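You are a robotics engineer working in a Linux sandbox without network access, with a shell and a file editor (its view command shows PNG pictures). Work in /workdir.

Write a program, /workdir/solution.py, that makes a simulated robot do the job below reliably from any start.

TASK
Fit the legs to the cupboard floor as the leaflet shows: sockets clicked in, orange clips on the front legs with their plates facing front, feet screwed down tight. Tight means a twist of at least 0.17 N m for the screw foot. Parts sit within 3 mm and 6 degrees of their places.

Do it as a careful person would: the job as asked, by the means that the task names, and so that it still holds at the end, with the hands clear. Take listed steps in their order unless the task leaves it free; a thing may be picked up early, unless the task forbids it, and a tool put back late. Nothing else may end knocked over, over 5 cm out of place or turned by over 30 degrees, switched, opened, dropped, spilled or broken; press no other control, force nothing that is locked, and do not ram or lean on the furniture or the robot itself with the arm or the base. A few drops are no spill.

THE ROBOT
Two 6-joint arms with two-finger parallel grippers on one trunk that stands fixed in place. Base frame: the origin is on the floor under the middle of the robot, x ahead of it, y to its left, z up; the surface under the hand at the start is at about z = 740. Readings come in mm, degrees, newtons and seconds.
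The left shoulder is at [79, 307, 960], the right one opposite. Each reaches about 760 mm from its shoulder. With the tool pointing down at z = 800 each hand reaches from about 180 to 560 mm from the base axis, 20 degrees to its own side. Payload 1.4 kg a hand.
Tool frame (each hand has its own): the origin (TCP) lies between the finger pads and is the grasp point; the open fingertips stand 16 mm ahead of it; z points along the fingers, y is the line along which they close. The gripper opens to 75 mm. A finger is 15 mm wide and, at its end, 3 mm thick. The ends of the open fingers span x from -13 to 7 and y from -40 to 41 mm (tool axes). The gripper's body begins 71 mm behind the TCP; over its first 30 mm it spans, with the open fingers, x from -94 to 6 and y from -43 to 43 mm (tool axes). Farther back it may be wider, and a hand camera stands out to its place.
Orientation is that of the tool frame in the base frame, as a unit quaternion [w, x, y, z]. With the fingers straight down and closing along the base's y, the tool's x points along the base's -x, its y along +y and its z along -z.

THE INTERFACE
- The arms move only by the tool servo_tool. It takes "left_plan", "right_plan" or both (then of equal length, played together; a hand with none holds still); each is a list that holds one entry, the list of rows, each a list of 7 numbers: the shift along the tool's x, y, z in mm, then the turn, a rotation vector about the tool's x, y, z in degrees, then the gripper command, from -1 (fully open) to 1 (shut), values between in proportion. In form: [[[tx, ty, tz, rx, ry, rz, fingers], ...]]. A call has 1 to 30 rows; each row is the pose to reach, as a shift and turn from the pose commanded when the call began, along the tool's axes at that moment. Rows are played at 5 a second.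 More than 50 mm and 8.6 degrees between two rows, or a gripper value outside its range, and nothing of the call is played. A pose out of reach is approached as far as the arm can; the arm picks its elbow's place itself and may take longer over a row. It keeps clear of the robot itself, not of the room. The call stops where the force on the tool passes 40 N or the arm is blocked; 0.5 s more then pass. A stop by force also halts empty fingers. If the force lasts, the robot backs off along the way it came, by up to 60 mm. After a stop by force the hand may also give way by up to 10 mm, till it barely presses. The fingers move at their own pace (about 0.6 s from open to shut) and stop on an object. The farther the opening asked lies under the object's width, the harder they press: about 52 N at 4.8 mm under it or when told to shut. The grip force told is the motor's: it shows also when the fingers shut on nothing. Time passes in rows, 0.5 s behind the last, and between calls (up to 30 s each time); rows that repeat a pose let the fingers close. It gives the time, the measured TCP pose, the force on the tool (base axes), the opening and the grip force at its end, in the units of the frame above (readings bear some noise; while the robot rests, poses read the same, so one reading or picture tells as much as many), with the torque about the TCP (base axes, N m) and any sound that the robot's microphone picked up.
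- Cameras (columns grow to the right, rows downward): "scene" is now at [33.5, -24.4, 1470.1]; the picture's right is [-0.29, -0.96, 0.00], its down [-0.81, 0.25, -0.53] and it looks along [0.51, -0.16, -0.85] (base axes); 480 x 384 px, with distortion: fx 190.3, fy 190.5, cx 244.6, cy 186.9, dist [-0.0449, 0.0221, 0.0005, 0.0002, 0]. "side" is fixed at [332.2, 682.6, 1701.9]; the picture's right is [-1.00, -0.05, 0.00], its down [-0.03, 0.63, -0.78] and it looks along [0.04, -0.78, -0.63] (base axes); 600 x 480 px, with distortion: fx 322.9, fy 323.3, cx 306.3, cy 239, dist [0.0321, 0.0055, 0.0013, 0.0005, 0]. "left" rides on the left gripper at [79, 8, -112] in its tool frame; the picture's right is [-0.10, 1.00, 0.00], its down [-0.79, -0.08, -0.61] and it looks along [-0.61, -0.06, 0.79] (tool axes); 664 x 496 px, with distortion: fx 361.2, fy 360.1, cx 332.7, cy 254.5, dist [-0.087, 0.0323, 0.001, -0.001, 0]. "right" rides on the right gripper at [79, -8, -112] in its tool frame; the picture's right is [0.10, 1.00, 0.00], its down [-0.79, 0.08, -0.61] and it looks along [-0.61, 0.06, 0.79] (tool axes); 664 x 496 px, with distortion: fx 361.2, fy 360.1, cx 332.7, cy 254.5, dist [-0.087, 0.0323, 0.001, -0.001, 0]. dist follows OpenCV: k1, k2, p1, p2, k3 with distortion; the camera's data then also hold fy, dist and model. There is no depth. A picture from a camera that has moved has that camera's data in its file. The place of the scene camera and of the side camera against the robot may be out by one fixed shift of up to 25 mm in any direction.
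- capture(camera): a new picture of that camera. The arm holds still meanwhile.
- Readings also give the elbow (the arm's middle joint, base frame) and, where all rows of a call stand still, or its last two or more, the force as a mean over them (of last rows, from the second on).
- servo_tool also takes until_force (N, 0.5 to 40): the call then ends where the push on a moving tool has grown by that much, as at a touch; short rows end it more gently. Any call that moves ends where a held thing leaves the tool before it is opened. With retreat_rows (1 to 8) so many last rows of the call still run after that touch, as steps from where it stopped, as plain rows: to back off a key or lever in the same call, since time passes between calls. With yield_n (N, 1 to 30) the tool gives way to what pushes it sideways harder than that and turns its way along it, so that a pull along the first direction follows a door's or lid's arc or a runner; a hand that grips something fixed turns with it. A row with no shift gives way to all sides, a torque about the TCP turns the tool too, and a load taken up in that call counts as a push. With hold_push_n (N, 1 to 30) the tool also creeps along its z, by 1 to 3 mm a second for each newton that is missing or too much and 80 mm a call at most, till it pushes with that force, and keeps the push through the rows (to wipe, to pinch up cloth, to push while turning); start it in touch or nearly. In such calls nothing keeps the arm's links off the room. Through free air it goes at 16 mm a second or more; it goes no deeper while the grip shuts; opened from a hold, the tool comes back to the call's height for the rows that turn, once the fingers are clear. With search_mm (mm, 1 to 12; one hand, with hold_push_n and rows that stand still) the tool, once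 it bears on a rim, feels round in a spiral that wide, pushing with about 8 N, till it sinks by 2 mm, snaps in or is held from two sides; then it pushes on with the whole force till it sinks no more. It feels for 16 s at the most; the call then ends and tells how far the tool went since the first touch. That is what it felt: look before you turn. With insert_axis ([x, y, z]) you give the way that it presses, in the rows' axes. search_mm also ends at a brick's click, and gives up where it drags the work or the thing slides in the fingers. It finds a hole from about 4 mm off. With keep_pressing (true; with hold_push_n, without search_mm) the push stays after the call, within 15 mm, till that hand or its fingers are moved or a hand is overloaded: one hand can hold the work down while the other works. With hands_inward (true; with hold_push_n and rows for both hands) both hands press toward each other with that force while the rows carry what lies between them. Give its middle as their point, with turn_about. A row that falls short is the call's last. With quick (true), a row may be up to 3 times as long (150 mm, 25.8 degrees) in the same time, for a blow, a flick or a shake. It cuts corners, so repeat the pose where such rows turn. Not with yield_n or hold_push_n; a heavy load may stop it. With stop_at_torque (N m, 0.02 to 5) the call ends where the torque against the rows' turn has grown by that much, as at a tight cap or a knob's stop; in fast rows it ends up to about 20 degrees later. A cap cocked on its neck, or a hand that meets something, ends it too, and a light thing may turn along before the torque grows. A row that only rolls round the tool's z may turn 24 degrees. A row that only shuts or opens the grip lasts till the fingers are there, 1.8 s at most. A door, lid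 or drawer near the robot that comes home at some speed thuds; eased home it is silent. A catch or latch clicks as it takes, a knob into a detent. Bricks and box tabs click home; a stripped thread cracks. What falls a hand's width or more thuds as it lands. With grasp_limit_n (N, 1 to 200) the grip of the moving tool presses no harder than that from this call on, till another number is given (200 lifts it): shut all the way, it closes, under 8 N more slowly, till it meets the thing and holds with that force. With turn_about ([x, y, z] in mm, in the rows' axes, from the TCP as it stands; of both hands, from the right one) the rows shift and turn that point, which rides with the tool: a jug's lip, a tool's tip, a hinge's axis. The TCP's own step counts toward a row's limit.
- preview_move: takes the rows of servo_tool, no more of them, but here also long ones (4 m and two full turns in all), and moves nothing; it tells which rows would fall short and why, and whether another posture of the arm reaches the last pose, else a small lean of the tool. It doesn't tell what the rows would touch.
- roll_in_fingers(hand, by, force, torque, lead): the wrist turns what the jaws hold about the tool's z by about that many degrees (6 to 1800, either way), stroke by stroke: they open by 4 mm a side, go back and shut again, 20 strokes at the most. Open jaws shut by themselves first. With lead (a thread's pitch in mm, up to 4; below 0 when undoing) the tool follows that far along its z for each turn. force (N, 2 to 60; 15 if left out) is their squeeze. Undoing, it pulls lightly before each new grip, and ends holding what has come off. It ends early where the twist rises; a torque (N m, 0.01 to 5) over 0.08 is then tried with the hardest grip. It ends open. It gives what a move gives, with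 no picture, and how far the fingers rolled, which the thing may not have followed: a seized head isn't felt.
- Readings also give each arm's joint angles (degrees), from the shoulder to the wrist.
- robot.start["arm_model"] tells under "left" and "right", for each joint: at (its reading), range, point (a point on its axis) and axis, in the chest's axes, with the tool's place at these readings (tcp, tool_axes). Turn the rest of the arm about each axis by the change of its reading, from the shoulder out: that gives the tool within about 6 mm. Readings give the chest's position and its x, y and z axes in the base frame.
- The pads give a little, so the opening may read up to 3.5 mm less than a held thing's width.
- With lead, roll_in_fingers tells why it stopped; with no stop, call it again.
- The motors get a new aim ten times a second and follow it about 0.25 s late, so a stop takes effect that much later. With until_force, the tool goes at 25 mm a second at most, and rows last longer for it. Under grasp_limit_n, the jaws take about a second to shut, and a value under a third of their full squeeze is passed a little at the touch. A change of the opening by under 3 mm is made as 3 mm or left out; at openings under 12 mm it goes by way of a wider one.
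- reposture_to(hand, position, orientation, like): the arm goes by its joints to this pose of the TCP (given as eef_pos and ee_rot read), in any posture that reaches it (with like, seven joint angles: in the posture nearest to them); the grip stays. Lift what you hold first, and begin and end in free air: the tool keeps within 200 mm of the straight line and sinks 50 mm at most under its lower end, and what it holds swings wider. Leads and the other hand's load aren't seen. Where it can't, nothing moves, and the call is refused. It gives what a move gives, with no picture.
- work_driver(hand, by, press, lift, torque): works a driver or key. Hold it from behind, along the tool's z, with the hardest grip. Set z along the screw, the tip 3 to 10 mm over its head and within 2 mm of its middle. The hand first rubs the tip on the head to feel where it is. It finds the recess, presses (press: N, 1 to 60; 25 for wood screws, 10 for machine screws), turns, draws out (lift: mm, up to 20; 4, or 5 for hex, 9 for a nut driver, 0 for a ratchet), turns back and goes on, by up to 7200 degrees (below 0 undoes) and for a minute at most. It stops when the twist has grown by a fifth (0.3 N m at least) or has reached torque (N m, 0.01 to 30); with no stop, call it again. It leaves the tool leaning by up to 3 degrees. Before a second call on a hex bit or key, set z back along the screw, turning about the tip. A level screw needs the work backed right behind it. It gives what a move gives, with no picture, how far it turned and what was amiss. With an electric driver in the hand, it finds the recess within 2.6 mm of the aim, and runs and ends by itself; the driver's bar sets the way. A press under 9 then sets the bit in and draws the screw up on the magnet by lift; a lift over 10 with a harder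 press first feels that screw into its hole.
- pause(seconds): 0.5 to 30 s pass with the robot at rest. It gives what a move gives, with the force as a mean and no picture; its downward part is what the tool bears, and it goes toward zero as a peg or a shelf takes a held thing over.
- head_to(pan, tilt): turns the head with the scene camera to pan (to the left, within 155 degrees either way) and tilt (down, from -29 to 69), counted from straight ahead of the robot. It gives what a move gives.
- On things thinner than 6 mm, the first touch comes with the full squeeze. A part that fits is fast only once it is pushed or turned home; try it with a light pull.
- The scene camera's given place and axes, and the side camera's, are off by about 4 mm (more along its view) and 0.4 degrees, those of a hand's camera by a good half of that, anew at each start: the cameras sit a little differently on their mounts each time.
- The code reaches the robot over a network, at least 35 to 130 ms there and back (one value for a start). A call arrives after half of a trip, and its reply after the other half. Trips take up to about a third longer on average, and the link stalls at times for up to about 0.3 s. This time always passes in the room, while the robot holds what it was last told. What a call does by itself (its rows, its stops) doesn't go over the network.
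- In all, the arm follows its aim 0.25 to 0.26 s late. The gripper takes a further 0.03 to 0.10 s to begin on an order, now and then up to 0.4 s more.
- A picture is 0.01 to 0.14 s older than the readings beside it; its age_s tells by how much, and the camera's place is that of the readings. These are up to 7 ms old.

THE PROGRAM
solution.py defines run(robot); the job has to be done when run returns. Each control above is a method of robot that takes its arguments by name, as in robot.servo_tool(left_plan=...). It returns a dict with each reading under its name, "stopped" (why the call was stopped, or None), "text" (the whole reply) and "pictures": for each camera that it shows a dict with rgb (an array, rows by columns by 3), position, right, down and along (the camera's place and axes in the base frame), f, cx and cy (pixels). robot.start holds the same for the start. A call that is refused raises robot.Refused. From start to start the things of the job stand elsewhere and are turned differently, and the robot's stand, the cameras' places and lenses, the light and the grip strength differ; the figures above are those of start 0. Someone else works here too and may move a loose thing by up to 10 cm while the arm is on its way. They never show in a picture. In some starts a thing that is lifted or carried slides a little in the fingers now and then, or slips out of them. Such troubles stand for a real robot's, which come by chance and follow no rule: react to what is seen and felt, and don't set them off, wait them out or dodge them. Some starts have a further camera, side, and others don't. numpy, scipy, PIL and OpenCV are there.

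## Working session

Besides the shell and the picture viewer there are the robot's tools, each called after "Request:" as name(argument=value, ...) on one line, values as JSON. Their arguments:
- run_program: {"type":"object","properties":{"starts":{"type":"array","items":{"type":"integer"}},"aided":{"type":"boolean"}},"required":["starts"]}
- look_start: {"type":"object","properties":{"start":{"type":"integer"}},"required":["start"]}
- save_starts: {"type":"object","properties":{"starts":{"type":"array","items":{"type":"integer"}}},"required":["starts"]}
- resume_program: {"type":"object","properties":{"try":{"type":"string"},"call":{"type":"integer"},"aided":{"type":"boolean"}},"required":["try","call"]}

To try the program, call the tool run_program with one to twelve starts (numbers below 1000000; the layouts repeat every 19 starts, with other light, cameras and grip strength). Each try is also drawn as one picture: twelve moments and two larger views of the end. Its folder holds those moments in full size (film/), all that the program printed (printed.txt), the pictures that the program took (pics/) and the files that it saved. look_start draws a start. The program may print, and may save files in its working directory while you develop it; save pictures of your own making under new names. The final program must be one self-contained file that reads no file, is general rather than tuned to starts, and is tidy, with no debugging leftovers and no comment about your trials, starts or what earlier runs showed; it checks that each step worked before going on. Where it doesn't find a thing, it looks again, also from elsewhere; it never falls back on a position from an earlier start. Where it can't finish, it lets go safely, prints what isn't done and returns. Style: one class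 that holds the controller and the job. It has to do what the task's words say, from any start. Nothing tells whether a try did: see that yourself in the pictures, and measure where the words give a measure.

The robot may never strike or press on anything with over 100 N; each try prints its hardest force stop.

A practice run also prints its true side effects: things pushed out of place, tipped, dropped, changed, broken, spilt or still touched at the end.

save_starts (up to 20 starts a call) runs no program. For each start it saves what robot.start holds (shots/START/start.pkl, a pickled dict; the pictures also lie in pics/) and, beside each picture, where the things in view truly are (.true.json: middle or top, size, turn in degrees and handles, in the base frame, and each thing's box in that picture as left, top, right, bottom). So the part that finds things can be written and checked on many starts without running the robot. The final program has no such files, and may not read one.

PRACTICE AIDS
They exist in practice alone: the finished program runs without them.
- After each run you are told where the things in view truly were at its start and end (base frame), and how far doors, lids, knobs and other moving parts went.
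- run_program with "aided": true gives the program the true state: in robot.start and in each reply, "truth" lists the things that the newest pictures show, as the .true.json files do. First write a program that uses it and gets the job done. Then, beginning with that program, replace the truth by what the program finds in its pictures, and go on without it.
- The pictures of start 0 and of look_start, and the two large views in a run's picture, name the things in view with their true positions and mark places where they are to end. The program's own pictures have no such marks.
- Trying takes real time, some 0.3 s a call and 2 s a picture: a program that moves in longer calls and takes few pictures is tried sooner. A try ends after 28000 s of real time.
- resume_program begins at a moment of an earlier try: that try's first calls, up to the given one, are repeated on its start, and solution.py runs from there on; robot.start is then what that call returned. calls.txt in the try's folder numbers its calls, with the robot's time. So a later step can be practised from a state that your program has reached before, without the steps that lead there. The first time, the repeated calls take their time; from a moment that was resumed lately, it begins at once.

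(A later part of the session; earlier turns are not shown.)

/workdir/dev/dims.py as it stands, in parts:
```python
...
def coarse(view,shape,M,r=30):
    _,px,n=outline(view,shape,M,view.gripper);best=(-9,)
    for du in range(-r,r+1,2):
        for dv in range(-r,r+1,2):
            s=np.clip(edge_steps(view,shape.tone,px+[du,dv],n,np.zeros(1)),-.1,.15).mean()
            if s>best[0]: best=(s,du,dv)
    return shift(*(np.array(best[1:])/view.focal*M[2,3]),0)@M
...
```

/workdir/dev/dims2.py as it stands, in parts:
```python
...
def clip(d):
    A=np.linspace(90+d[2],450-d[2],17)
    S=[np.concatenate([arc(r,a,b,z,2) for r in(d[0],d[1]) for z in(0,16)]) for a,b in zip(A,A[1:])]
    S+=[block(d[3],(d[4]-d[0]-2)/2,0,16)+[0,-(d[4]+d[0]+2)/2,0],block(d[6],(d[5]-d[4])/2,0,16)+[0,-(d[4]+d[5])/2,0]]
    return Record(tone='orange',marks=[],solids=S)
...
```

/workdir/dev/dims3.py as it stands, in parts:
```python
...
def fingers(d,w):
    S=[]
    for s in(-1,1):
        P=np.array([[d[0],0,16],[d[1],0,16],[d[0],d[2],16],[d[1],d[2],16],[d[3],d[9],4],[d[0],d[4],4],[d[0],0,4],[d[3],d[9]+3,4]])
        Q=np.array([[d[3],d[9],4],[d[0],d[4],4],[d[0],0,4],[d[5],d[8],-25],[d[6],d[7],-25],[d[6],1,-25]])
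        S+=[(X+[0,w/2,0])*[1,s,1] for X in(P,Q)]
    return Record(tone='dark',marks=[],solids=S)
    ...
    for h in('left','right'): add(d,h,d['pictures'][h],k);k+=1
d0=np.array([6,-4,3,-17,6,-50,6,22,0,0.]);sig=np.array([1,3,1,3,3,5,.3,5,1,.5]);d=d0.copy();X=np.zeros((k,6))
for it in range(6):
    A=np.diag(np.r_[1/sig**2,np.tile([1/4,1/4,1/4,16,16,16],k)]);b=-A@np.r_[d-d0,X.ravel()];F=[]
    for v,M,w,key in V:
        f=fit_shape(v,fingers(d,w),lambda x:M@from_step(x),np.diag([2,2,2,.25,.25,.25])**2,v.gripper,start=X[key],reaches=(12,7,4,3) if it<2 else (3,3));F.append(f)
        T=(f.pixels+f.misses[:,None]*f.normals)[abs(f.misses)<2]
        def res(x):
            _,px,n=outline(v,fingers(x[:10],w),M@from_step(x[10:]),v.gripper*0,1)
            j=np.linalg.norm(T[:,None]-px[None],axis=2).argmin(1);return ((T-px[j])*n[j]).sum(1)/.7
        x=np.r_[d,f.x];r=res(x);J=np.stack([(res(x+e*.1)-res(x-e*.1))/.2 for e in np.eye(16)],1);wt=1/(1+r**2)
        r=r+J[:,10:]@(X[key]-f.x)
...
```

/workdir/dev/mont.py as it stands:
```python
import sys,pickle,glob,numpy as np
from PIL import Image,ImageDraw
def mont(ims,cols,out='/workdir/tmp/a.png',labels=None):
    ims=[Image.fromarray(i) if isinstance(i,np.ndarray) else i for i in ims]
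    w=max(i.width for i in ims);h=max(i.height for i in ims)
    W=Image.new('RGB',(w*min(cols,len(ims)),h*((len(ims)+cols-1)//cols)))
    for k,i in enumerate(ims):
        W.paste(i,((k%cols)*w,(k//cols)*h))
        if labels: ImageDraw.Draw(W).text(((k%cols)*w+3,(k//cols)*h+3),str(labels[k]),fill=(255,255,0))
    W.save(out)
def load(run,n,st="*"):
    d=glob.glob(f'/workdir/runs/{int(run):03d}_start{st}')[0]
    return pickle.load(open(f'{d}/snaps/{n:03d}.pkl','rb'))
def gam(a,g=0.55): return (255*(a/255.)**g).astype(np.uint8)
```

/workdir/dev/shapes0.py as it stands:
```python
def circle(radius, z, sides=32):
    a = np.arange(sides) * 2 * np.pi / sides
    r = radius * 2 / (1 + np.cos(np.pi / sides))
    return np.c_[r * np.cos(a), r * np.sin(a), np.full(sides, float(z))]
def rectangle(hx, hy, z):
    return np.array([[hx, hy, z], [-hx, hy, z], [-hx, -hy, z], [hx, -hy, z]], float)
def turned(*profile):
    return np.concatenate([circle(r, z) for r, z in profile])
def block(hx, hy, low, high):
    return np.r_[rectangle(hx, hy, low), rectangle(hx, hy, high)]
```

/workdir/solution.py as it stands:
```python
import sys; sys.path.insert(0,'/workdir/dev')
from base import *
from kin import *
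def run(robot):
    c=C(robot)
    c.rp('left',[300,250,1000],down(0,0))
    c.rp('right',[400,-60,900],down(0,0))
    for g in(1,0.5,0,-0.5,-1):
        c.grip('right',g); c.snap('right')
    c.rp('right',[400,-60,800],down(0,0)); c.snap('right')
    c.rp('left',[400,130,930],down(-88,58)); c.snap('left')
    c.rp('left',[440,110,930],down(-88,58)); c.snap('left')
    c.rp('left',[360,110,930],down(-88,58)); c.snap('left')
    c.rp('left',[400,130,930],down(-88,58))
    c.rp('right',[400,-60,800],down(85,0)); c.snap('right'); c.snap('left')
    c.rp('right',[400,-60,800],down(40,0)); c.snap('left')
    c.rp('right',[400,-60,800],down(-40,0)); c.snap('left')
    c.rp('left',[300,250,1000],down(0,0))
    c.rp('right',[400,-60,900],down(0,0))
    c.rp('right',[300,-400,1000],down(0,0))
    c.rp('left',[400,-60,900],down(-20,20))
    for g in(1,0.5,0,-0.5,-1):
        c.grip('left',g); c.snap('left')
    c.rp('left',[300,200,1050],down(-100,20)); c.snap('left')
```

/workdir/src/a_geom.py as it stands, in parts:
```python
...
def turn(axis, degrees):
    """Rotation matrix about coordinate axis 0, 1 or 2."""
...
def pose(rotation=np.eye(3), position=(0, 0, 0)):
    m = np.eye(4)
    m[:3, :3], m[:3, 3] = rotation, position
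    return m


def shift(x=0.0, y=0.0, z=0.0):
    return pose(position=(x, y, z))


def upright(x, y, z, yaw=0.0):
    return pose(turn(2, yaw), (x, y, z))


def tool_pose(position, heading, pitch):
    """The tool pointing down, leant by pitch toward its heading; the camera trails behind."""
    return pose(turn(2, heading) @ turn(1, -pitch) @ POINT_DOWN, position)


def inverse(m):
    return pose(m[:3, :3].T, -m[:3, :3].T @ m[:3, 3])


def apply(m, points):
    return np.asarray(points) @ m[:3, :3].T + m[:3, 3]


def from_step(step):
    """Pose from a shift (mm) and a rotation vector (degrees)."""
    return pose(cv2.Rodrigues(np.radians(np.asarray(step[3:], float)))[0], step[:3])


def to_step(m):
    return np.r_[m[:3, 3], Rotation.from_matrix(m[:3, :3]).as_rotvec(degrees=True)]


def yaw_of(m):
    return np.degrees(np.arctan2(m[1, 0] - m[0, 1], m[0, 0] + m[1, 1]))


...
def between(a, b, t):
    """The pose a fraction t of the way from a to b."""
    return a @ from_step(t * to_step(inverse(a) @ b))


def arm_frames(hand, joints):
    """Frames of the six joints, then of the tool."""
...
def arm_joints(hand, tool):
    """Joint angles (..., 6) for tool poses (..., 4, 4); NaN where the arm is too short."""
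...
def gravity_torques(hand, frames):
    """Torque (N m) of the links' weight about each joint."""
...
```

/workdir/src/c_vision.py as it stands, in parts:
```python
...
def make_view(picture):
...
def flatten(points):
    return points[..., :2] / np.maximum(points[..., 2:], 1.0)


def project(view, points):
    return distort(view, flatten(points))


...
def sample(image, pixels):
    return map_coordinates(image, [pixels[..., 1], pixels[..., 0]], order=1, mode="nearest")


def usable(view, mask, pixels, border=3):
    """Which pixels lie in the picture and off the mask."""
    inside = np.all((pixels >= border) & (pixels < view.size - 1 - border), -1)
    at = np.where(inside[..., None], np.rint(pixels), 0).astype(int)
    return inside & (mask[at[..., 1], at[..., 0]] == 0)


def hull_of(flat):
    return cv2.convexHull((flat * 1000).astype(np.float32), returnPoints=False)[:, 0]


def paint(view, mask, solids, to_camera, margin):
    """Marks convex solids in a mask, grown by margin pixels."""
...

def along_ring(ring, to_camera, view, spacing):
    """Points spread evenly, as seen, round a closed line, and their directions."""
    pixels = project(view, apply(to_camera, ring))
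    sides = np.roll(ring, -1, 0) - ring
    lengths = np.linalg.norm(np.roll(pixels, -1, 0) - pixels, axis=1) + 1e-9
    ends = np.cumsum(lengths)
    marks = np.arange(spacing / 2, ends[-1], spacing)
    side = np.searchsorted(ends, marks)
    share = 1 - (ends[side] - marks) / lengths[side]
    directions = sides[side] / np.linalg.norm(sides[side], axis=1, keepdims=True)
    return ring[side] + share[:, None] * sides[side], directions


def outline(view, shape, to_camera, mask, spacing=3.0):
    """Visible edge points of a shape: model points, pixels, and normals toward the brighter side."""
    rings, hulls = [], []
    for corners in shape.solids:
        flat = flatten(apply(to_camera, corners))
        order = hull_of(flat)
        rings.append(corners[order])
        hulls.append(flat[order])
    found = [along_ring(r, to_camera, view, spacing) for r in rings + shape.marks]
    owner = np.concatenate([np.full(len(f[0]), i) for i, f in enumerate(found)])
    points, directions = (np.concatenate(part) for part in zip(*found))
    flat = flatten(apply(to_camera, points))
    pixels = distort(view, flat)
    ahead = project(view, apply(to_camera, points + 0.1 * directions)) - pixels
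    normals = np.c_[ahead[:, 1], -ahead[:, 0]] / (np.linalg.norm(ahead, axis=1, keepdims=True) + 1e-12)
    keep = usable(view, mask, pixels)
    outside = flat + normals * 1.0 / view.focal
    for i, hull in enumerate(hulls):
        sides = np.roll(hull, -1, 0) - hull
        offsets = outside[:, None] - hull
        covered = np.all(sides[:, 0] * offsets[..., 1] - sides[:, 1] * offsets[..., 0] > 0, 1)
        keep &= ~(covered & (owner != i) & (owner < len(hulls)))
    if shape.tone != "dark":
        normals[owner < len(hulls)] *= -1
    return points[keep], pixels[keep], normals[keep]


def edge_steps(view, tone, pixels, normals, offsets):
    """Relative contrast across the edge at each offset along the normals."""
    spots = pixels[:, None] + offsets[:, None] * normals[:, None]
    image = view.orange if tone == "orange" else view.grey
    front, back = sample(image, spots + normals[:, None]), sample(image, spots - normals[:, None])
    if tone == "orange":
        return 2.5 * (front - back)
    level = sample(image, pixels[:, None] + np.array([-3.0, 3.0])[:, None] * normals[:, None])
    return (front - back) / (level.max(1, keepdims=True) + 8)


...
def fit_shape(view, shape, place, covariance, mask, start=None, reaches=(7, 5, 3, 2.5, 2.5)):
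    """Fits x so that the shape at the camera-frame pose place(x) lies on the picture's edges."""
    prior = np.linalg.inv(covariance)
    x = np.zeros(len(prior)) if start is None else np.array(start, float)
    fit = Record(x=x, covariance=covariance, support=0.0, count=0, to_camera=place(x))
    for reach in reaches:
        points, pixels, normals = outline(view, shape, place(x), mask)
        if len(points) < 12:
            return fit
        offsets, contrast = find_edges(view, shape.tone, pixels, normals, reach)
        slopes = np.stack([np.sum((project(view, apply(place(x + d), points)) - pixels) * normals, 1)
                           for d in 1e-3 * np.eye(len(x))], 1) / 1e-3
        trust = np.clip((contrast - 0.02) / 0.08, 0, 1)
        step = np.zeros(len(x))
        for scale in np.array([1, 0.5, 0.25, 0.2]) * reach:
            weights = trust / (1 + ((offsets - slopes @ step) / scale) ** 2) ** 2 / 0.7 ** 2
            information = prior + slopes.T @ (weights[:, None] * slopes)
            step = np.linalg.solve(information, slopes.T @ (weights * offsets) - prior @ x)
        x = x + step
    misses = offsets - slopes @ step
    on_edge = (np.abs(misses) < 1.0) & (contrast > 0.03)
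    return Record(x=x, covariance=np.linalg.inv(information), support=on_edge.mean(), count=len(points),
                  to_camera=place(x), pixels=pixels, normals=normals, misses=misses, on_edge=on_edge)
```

View /workdir/tmp/a.png

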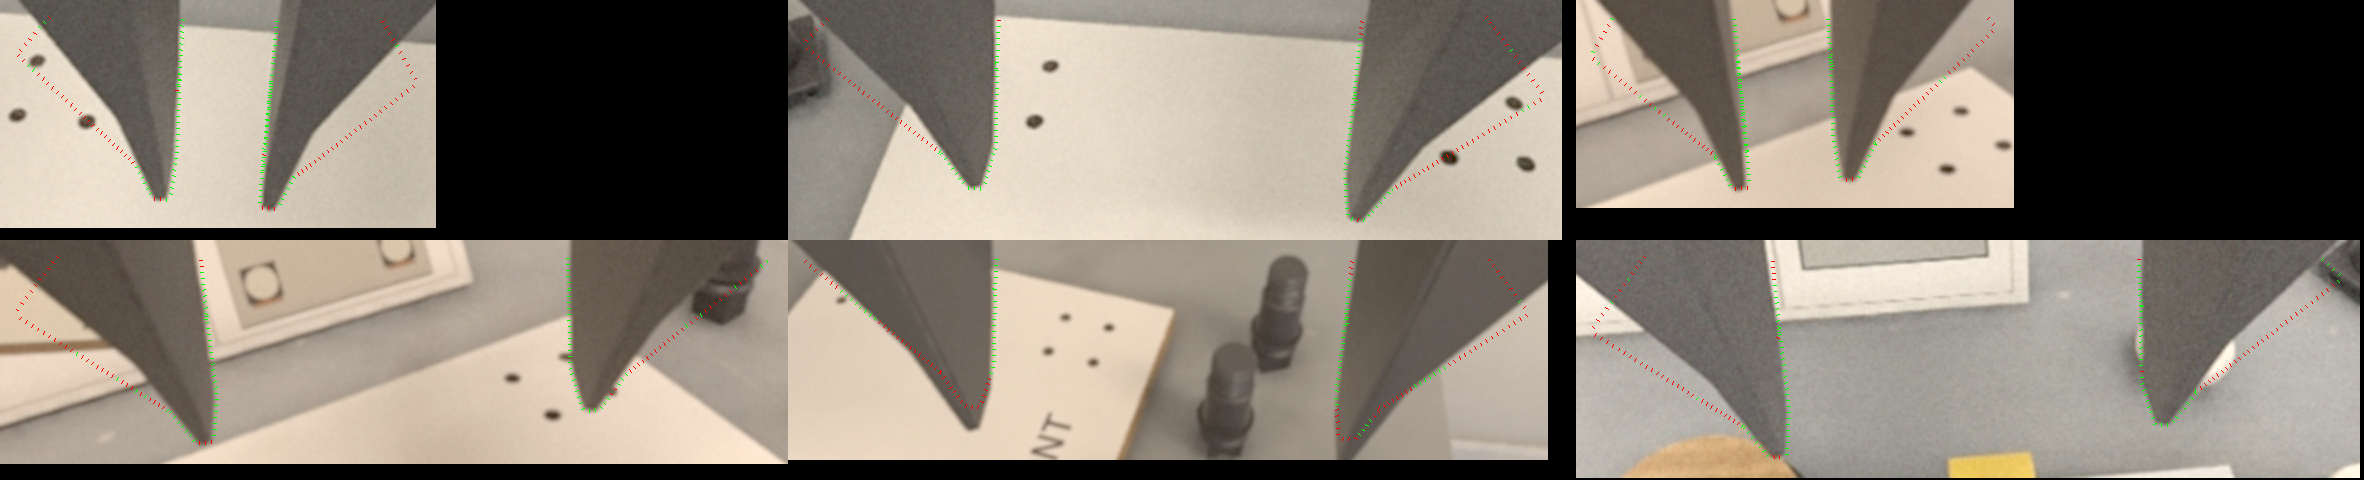

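```bash
cd /workdir/dev; python3 - <<'E'
s=open('dims3.py').read()
a=s.index('        P=');b=s.index('        S+=')
s=s[:a]+'''        P=np.array([[6,0,16],[d[1],0,16],[6,d[2],16],[d[1],d[2],16],[d[3],d[9],d[0]],[6,d[4],d[0]],[6,0,d[0]],[d[3],d[9]+3,d[0]]])
        Q=np.array([[d[3],d[9],d[0]],[6,d[4],d[0]],[6,0,d[0]],[d[5],d[8],-45],[d[6],d[7],-45],[d[6],1,-45]])
'''+s[b:]
s=s.replace("d0=np.array([6,-4,3,-17,6,-50,6,22,0,0.]);sig=np.array([1,3,1,3,3,5,.3,5,1,.5])","d0=np.array([-4,-4,2.8,-26,7.3,-72,6,26,2,0.5]);sig=np.array([3,3,1,3,3,5,.3,5,1,.5])")
s=s.replace("for it in range(6):","for v,M,w,key in V:\n    C=coarse(v,fingers(d,w),M,16);X[key][:3]=to_step(inverse(M)@C)[:3]\nfor it in range(8):")
open('dims3.py','w').write(s)
E
python3 dims3.py
```

```text
[ -5.68  -4.17   0.06 -25.85   6.8  -73.32   6.5   22.54   1.15   0.75] [0.83 0.82 0.79 0.81 0.8  0.77 0.76 0.7  0.82 0.82 0.68 0.66 0.8  0.81 0.77 0.67 0.7  0.68 0.72 0.64 0.62 0.68 0.78 0.62 0.73 0.71 0.77 0.8  0.65 0.74 0.74 0.76 0.79 0.77 0.74 0.71 0.67 0.79 0.72
 0.77 0.7  0.79 0.81 0.79 0.73 0.77]
[-0.96 -0.31 -1.2   0.04  0.02 -0.  ] [2.12 1.42 2.51 0.14 0.09 0.12]
[[-1.06  0.12 -0.5  -0.01 -0.08  0.05]
 [-1.7  -1.71 -5.53 -0.42  0.03 -0.42]] [array([-1.61,  0.15, -0.44]), array([-1.41,  0.14, -0.38]), array([-1.44,  0.04, -0.07]), array([-1.05,  0.14, -0.43]), array([-1.98, -1.78, -5.54]), array([-2.26, -1.86, -4.89]), array([-2.27, -1.37, -5.  ]), array([-1.93, -1.4 , -5.23])]
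```

View /workdir/tmp/a.png

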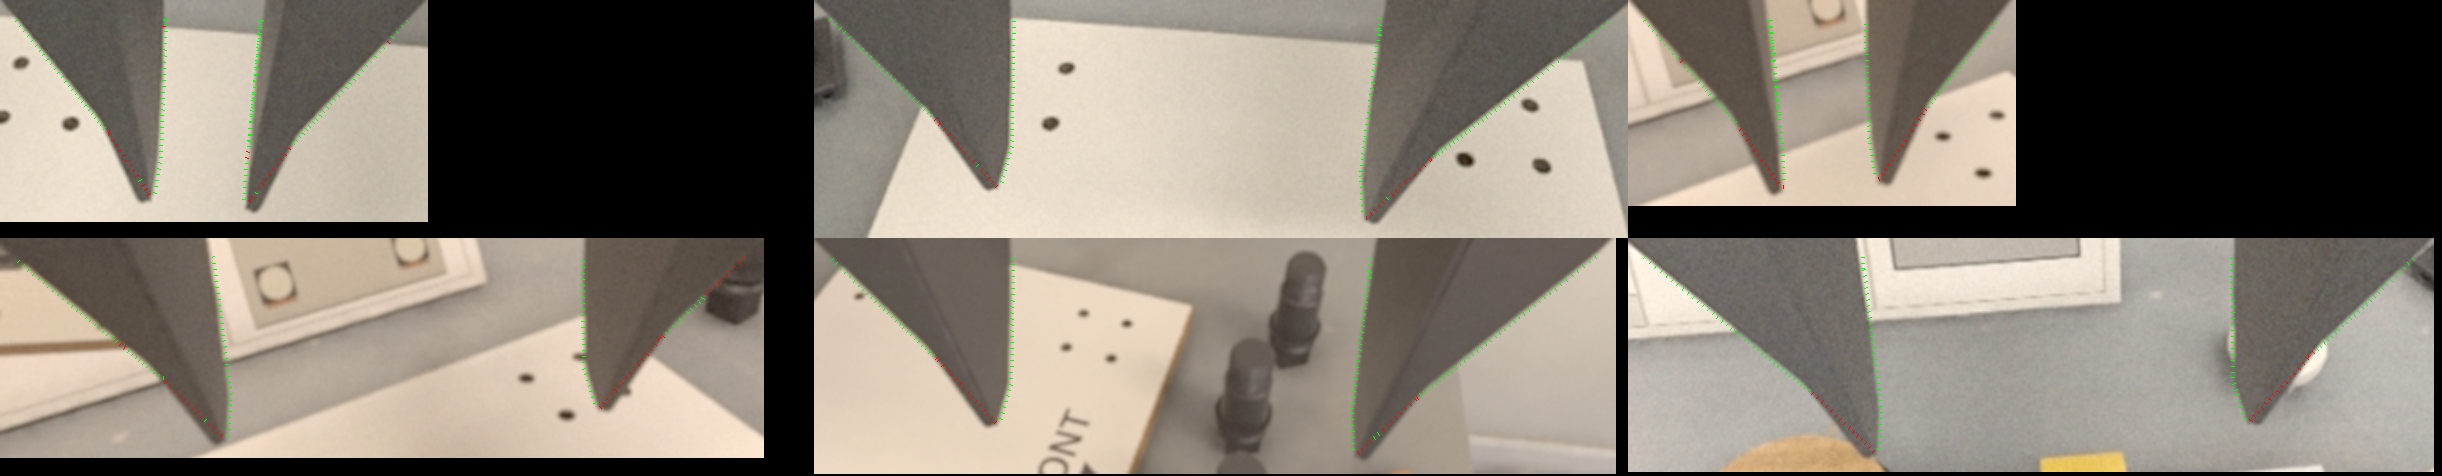

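```bash
cd /workdir/dev; python3 - <<'E'
s=open('dims3.py').read()
s=s.replace("d0=np.array([-4,-4,2.8,-26,7.3,-72,6,26,2,0.5]);sig=np.array([3,3,1,3,3,5,.3,5,1,.5])","d0=np.array([-5.5,-4,2.3,-26,6.8,-73,6.3,22.5,1.2,0.7]);sig=np.array([1,1,.001,1,1,2,.1,2,.5,.2])")
s=s.replace("r=res(x);J=","r=res(x);J=").replace("wt=1/(1+r**2)","J[abs(J).max(1)>8]=0;wt=1/(1+r**2)")
open('dims3.py','w').write(s)
E
python3 dims3.py
```

```text
[-10.2   -6.14   2.3  -26.95   7.2  -74.66   6.06  21.66   0.76   0.01] [0.98 0.99 0.97 0.99 0.98 0.99 0.97 0.89 0.96 1.   0.88 0.83 0.99 0.98 0.94 0.86 0.85 0.89 0.89 0.78 0.82 0.88 0.98 0.84 0.9  0.91 0.94 0.98 0.85 0.95 0.88 0.95 0.97 0.95 0.95 0.91 0.88 0.98 0.9
 0.9  0.87 0.96 0.98 0.99 0.92 0.98]
[ 0.5  -0.32 -1.51  0.04  0.24 -0.02] [2.08 1.4  2.47 0.13 0.11 0.12]
[[ 0.67  0.   -0.91 -0.1   0.25 -0.  ]
 [-0.01 -1.65 -5.74 -0.32  0.3  -0.47]] [array([ 1.9 , -0.13, -3.28]), array([ 1.02, -0.02, -1.67]), array([ 0.44, -0.02, -0.58]), array([ 0.54,  0.08, -0.71]), array([ 1.21, -1.56, -7.66]), array([ 0.15, -1.71, -6.07]), array([-0.39, -1.29, -5.41]), array([-0.28, -1.37, -5.45])]
```

```bash
cd /workdir; grep -o '{"name": "cupboard legs leaflet"[^}]*}' shots/*/pics/*.true.json | head -3; cd dev; python3 - <<'E'
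from dims import *
import cal0
A=pickle.load(open('/workdir/tmp/cal.pkl','rb'))
# views that show the leaflet / the shelf, with PnP poses
ims=[];lab=[]
for d in A[5]:
    C=pose(d['Rc'],d['pc']);v=make_view(load(5,d['n'],5)['pic']);im=gam(v.rgb)
    def seg(a,b,col):
        P=apply(inverse(C),np.linspace(a,b,60));P=P[P[:,2]>30];px=project(v,P);px=px[usable(v,v.gripper,px)]
        for p in px: cv2.circle(im,tuple(np.rint(p).astype(int)),1,col,-1)
        return (px[:,1]<260).sum()
    n=seg([165,-450,880],[165,450,880],(255,0,0));seg([165,-450,820],[165,450,820],(255,255,0))
    m=seg([639-95,-70-180,740],[639-95,-70+180,740],(0,255,0));seg([639-95,-70-180,740],[639+60,-70-180,1006],(0,255,0));seg([639-95,-70+180,740],[639+60,-70+180,1006],(0,255,0))
    ims.append((n,m,d['n'],im[::-1,::-1]))
a=sorted(ims,key=lambda t:-t[0])[:3]+sorted(ims,key=lambda t:-t[1])[:3]
mont([t[3] for t in a],3,labels=[t[:3] for t in a])
E
```

```text
shots/1/pics/000_left.true.json:{"name": "cupboard legs leaflet", "centre": [693.0, 113.0, 873.0], "size": [420.0, 193.0, 265.0], "yaw": -85.0, "tilt": 0, "foot_top_z": [740.0, 1005.0], "box": [122, 290, 450, 515]}
shots/1/pics/000_right.true.json:{"name": "cupboard legs leaflet", "centre": [693.0, 113.0, 873.0], "size": [420.0, 193.0, 265.0], "yaw": -85.0, "tilt": 0, "foot_top_z": [740.0, 1005.0], "box": [280, 342, 611, 516]}
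shots/1/pics/000_scene.true.json:{"name": "cupboard legs leaflet", "centre": [693.0, 113.0, 873.0], "size": [420.0, 193.0, 265.0], "yaw": -85.0, "tilt": 0, "foot_top_z": [740.0, 1005.0], "box": [103, 171, 169, 234]}
```

View /workdir/tmp/a.png

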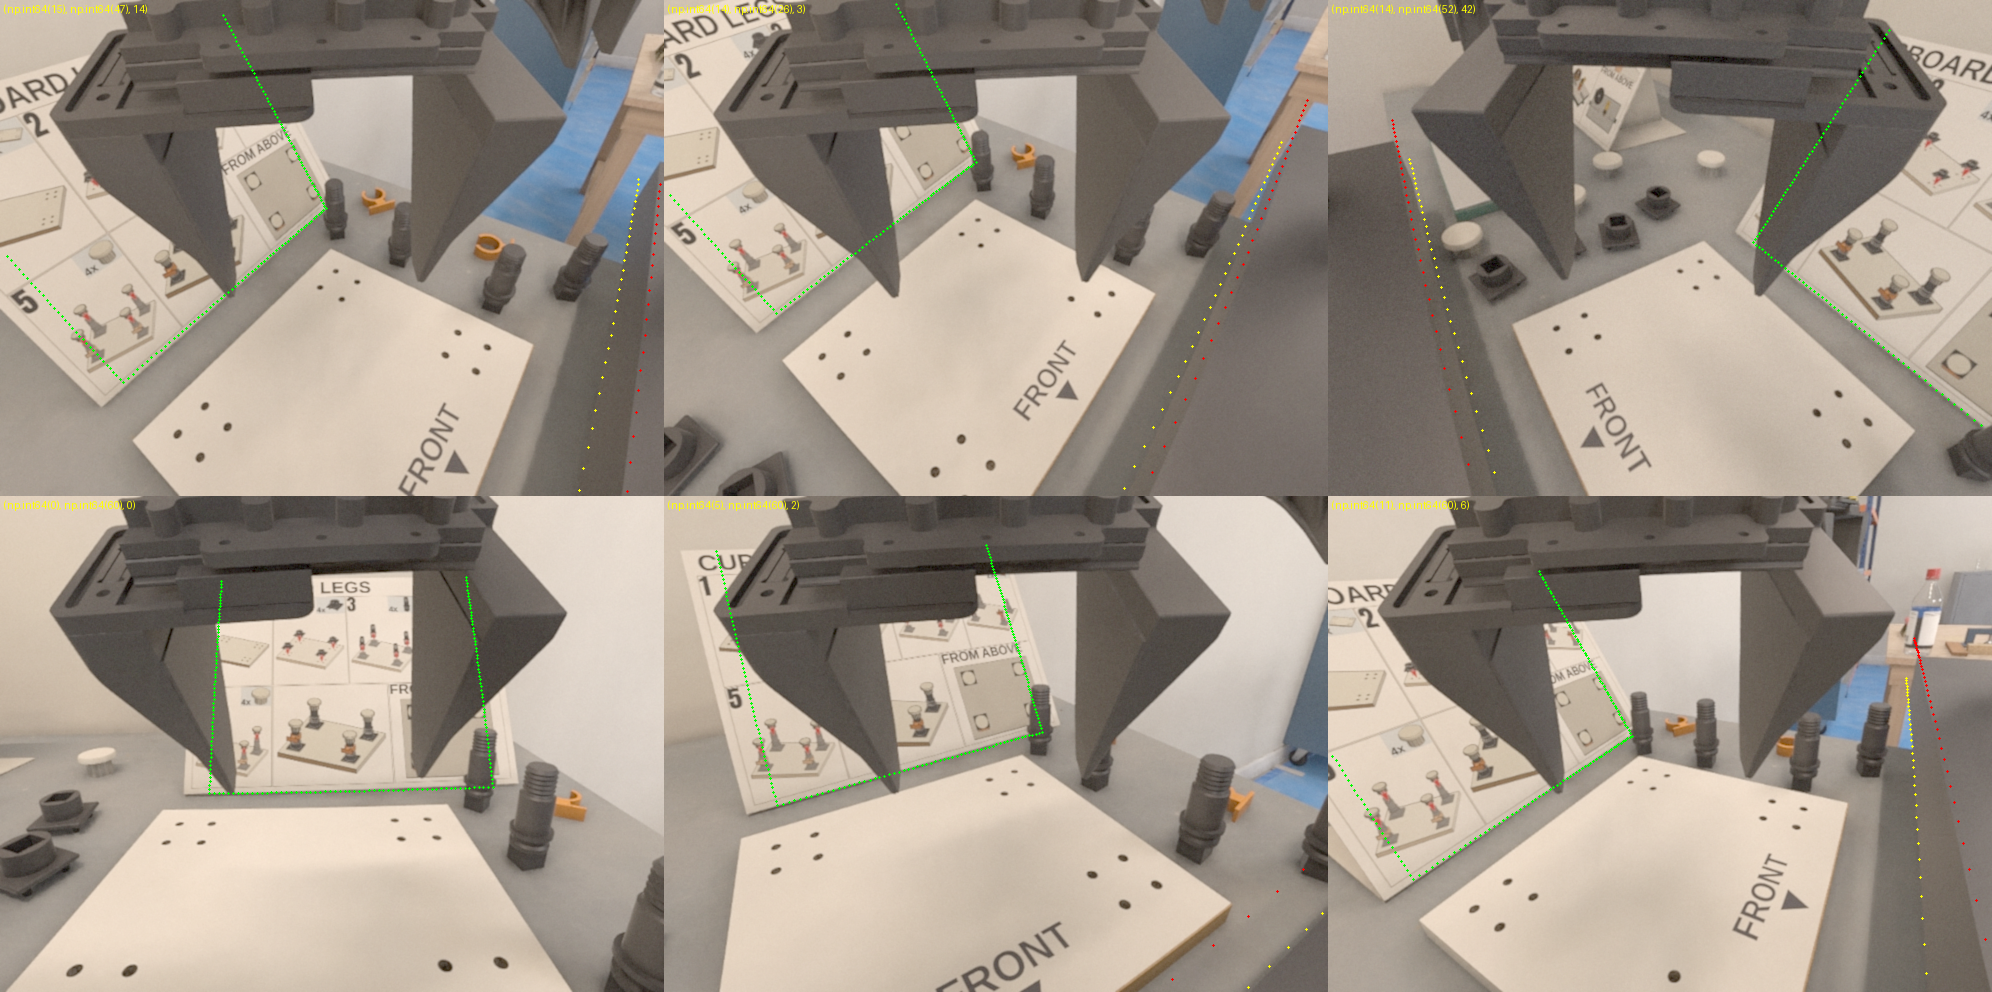

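```bash
cd /workdir; cat > src/b_parts.py <<'E'
# ---------------------------------------------------------------- shapes (mm)

TABLE = 740.0
FLOOR_TOP = TABLE + 18
FLOOR_HALF = (150.0, 129.7)
CORNERS = [(-105.0, -80.0), (105.0, -80.0), (-105.0, 80.0), (105.0, 80.0)]  # the front is at -y
PEGS = [(x, y, 0) for x in (-16, 16) for y in (-16, 16)]
LEAFLET_HALF, LEAFLET_LEAN = 210.0, 28.0
PAD = np.array([0.0, 0.0, 8.0])  # the tool point that a gripped part's axis passes through


def circle(radius, z, sides=24):
    a = np.arange(sides) * 2 * np.pi / sides
    r = radius * 2 / (1 + np.cos(np.pi / sides))
    return np.c_[r * np.cos(a), r * np.sin(a), np.full(sides, float(z))]


def rectangle(half_x, half_y, z):
    return np.array([[half_x, half_y, z], [-half_x, half_y, z], [-half_x, -half_y, z], [half_x, -half_y, z]], float)


def turned(*profile):
    return np.concatenate([circle(radius, z) for radius, z in profile])


def box(xs, ys, zs):
    return np.array(list(itertools.product(xs, ys, zs)), float)


def make_shape(tone, solids, marks=(), ground=()):
    """Convex solids, lines on their tops and lines beneath them; a line run clockwise is dark inside."""
    return Record(tone=tone, solids=list(solids), marks=list(marks), ground=list(ground))


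def socket_shape():
    plate = [rectangle(26, 25, 11), rectangle(25, 26, 11), rectangle(26, 25, 14), rectangle(25, 26, 14),
             rectangle(25, 25, 10), rectangle(25, 25, 15)]
    return make_shape("dark", [np.concatenate(plate), turned((19, 15), (19, 35))], [rectangle(11.2, 11.2, 35)[::-1]])


def leg_shape():
    return make_shape("dark", [box((-10.5, 10.5), (-10.5, 10.5), (0, 20)), turned((16, 20), (16, 24), (14, 26)),
                               turned((14, 24), (14, 70), (12.5, 72)), turned((17.5, 32), (17.5, 36)),
                               turned((12.1, 72), (12.1, 90), (10.7, 92))])


def clip_shape():
    angles = np.radians(np.linspace(126, 414, 13))
    ring = [np.array([[r * np.cos(a), r * np.sin(a), z] for r in (14.4, 18.8) for a in pair for z in (0, 16)])
            for pair in zip(angles, angles[1:])]
    return make_shape("orange", ring + [box((-7.3, 7.3), (-27, -16), (0, 16)), box((-22, 22), (-30.8, -27), (0, 16))])


def foot_shape():
    return make_shape("white", [turned((23.6, 23.6), (25, 25), (25, 30.6), (23.6, 32))])


def finger_solids(opening):
    lower = [[6.4, 0, 14.8], [-5.7, 0, 14.8], [6.4, 2.3, 14.8], [-5.7, 2.3, 14.8], [-26.6, 3, -11.4]]
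    middle = [[-26.6, 0, -11.4], [6.4, 7.2, -11.4], [6.4, 0, -11.4]]
    upper = [[-74.3, 0.8, -46.2], [6.4, 21.7, -46.2], [6.4, 1, -46.2]]
    return [(np.array(corners) + [0, opening / 2, 0]) * [1, side, 1]
            for side in (-1, 1) for corners in (lower + middle, middle + upper)]


def gripper_solids(opening):
    half = opening / 2 + 33
    return finger_solids(opening) + [box((-94, 6.4), (-half, half), (-70, -45)), box((-94, 6.4), (-50, 50), (-110, -70))]


def gripper_points(opening):
    """Points over the outside of the hand, its camera and the wrist."""
    points = []
    for share in np.linspace(0, 1, 7):
        z, back = 16 - 61 * share, -6 - 75 * share
        for x, side in itertools.product(np.linspace(back, 6.5, 2 + int(4 * share)), (-1, 1)):
            points += [[x, side * opening / 2, z], [x, side * (opening / 2 + 3 + 24 * share ** 1.5), z]]
    half = opening / 2 + 35
    points = [points, box(np.linspace(-94, 6, 6), np.linspace(-half, half, 8), (-50,)),
              box((-94, -44, 6), (-half, half), (-68,)), box((-94, -44, 6), (-45, 45), (-95,)),
              box((10, 28, 46, 64), (-8, 8), (-114,)), box((70, 88, 100), (-22, 0, 22), (-130, -104))]
    points += [circle(r, z, 8) + [-44, 0, 0] for r, z in ((34, -120), (55, -150), (75, -180))]
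    return np.concatenate(points)


def probes(*rings):
    """Pairs of points just inside and outside a part's outline; x is toward the camera."""
    pairs = [[(r * np.cos(a), r * np.sin(a), z) for r in (inner, outer)]
             for z, inner, outer, degrees in rings for a in np.radians(degrees)]
    return np.array(pairs)


# grip: height of the pads; seat: height over the floor's top when home; hover: gap for the last look;
# travel: how far it goes in from first touch; period: its symmetry in degrees (0 if round).
KINDS = {
    "socket": Record(shape=socket_shape(), count=4, height=35, radius=34, width=38, opening=62, grip=28, period=90,
                     seat=-10, travel=10, hover=25, tiers=[(33, 15), (19, 35)],
                     probes=probes((13, 20, 42, [-90, -60, -30, 0, 30, 60, 90]), (35, 8, 38, [140, 180, 220]),
                                   (33, 13, 40, [-110, 110]))),
    "leg": Record(shape=leg_shape(), count=4, height=92, radius=18, width=28, opening=56, grip=60, period=90,
                  seat=5, travel=20, hover=32, tiers=[(17.5, 36), (14, 92)],
                  probes=probes(*[(z, 6, 22, [-90, 90]) for z in (10, 30, 50, 70, 88)], (92, 3, 21, [160, 200]),
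                                (0, 5, 25, [-20, 20]))),
    "clip": Record(shape=clip_shape(), count=2, height=16, radius=36, width=37, opening=60, grip=12.5, period=360,
                   seat=41, travel=56, hover=14, tiers=[(36, 16)],
                   probes=probes((10, 16, 46, range(0, 360, 30)))),
    "foot": Record(shape=foot_shape(), count=4, height=32, radius=25, width=50, opening=75, grip=27, period=0,
                   seat=77, travel=20, hover=14, tiers=[(25, 32)],
                   probes=probes((30, 18, 32, range(90, 271, 30)), (25, 18, 34, [-60, -30, 0, 30, 60]))),
}
E
python3 - <<'E'
s=open('/workdir/src/c_vision.py').read()
a=s.index('def outline(');b=s.index('def edge_steps')
s=s[:a]+'''def outline(view, shape, to_camera, mask, spacing=3.0):
    """Visible edge points of a shape: model points, pixels, and normals toward the brighter side."""
    rings, hulls = [], []
    for corners in shape.solids:
        seen = apply(to_camera, corners)
        if seen[:, 2].min() > 20:
            order = hull_of(flatten(seen))
            rings.append(corners[order])
            hulls.append(flatten(seen)[order])
    found = [along_ring(r, to_camera, view, spacing) for r in rings + shape.ground + shape.marks]
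    if not found:
        return np.zeros((0, 3)), np.zeros((0, 2)), np.zeros((0, 2))
    owner = np.concatenate([np.full(len(f[0]), i) for i, f in enumerate(found)])
    points, directions = (np.concatenate(part) for part in zip(*found))
    pixels = project(view, apply(to_camera, points))
    keep = usable(view, mask, pixels)
    points, directions, pixels, owner = points[keep], directions[keep], pixels[keep], owner[keep]
    ahead = project(view, apply(to_camera, points + 0.1 * directions)) - pixels
    normals = np.c_[ahead[:, 1], -ahead[:, 0]] / (np.linalg.norm(ahead, axis=1, keepdims=True) + 1e-12)
    outside = flatten(apply(to_camera, points)) + normals / view.focal
    hidden = np.zeros(len(points), bool)
    for i, hull in enumerate(hulls):
        sides = np.roll(hull, -1, 0) - hull
        offsets = outside[:, None] - hull
        hidden |= np.all(sides[:, 0] * offsets[..., 1] - sides[:, 1] * offsets[..., 0] > 0, 1) & (owner != i)
    hidden &= owner < len(rings) + len(shape.ground)
    if shape.tone != "dark":
        normals[owner < len(rings)] *= -1
    return points[~hidden], pixels[~hidden], normals[~hidden]


'''+s[b:]
a=s.index('def along_ring(');b=s.index('def outline(')
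s=s[:a]+'''def along_ring(ring, to_camera, view, spacing):
    """Points spread round a closed line, about spacing pixels apart, and their directions."""
    seen = apply(to_camera, ring)
    sides = np.roll(ring, -1, 0) - ring
    flat = np.clip(flatten(seen), -2, 2)
    lengths = np.linalg.norm(np.roll(flat, -1, 0) - flat, axis=1) * view.focal[0] + 1e-9
    ends = np.cumsum(lengths)
    marks = np.arange(spacing / 2, ends[-1], spacing)
    side = np.searchsorted(ends, marks)
    share = 1 - (ends[side] - marks) / lengths[side]
    directions = sides[side] / np.linalg.norm(sides[side], axis=1, keepdims=True)
    return ring[side] + share[:, None] * sides[side], directions


'''+s[b:]
s=s.replace("    return points[..., :2] / np.maximum(points[..., 2:], 1.0)","    return points[..., :2] / np.maximum(points[..., 2:], 1e-3)")
s=s.replace("    fit = Record(x=x, covariance=covariance, support=0.0, count=0, to_camera=place(x))\n","    unseen = Record(x=x, covariance=covariance, support=0.0, count=0, to_camera=place(x))\n").replace("            return fit\n","            return unseen\n")
s+='''

def slide_shape(view, shape, to_camera, mask, reach):
    """Slides a shape's outline over the picture; gives the best match and the pose that goes with it."""
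    _, pixels, normals = outline(view, shape, to_camera, mask, 5.0)
    if len(pixels) < 8:
        return -1.0, to_camera
    span = np.arange(-reach, reach + 1, 2.0)
    shifts = np.stack(np.meshgrid(span, span), -1).reshape(-1, 1, 2)
    image = view.orange if shape.tone == "orange" else view.grey
    front, back = sample(image, pixels + shifts + 1.5 * normals), sample(image, pixels + shifts - 1.5 * normals)
    steps = 2.5 * (front - back) if shape.tone == "orange" else (front - back) / (np.maximum(front, back) + 8)
    scores = np.clip(steps, -0.1, 0.15).mean(1) * (1 - 0.1 * np.sum(shifts[:, 0] ** 2, 1) / reach ** 2)
    best = scores.argmax()
    return scores[best], shift(*(shifts[best, 0] / view.focal * to_camera[2, 3])) @ to_camera


def probe_contrast(view, tone, inside, outside):
    """Sum of the contrasts between pairs of world points (..., pairs, 3), and how many pairs are in sight."""
    pixels = [project(view, apply(view.from_world, points)) for points in (inside, outside)]
    seen = usable(view, view.gripper, pixels[0]) & usable(view, view.gripper, pixels[1])
    image = view.orange if tone == "orange" else view.grey
    inner, outer = (sample(image, p[seen]) for p in pixels)
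    contrast = np.zeros(seen.shape)
    if tone == "orange":
        contrast[seen] = 2.5 * (inner - outer)
    else:
        contrast[seen] = (inner - outer) / (np.maximum(inner, outer) + 8) * (1 if tone == "white" else -1)
    return np.clip(contrast, -0.2, 0.4).sum(-1), seen.sum(-1)


def part_candidates(views, kind, xs, ys, number):
    """Places on the table or the floor (rows of x, y, z) where the views agree best on such a part."""
    cells = np.stack(np.meshgrid(xs, ys, indexing="ij"), -1)
    total, count = np.zeros(cells.shape[:2]), np.zeros(cells.shape[:2])
    for view in views:
        spots = np.dstack([cells, view.ground_height(cells)])
        near = usable(view, view.gripper * 0, project(view, apply(view.from_world, spots)), -20)
        toward = view.camera[:3, 3] - spots[near]
        near_enough = np.linalg.norm(toward, axis=1) < 650
        toward = (toward[:, 0] + 1j * toward[:, 1]) / np.hypot(toward[:, 0], toward[:, 1])
        offsets = toward[:, None, None] * (kind.probes[..., 0] + 1j * kind.probes[..., 1])
        points = np.stack([offsets.real, offsets.imag, kind.probes[..., 2] + 0 * offsets.real], -1)
        points += spots[near][:, None, None]
        contrast, seen = probe_contrast(view, kind.shape.tone, points[:, :, 0], points[:, :, 1])
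        total[near] += contrast * near_enough
        count[near] += seen * near_enough
    score = total / (count + 0.7 * len(kind.probes))
    peaks = np.argwhere((score == maximum_filter(score, 7)) & (score > 0.04))
    return [spots[tuple(p)] for p in sorted(peaks, key=lambda p: -score[tuple(p)])[:number]]


def sheet_candidates(views, ring, frame, xs, ys, yaws, number):
    """Poses at which a white sheet's outline (a ring in the frame's xy plane) stands out best."""
    shares = (np.arange(7)[:, None] + 0.5) / 7
    sides = np.roll(ring, -1, 0) - ring
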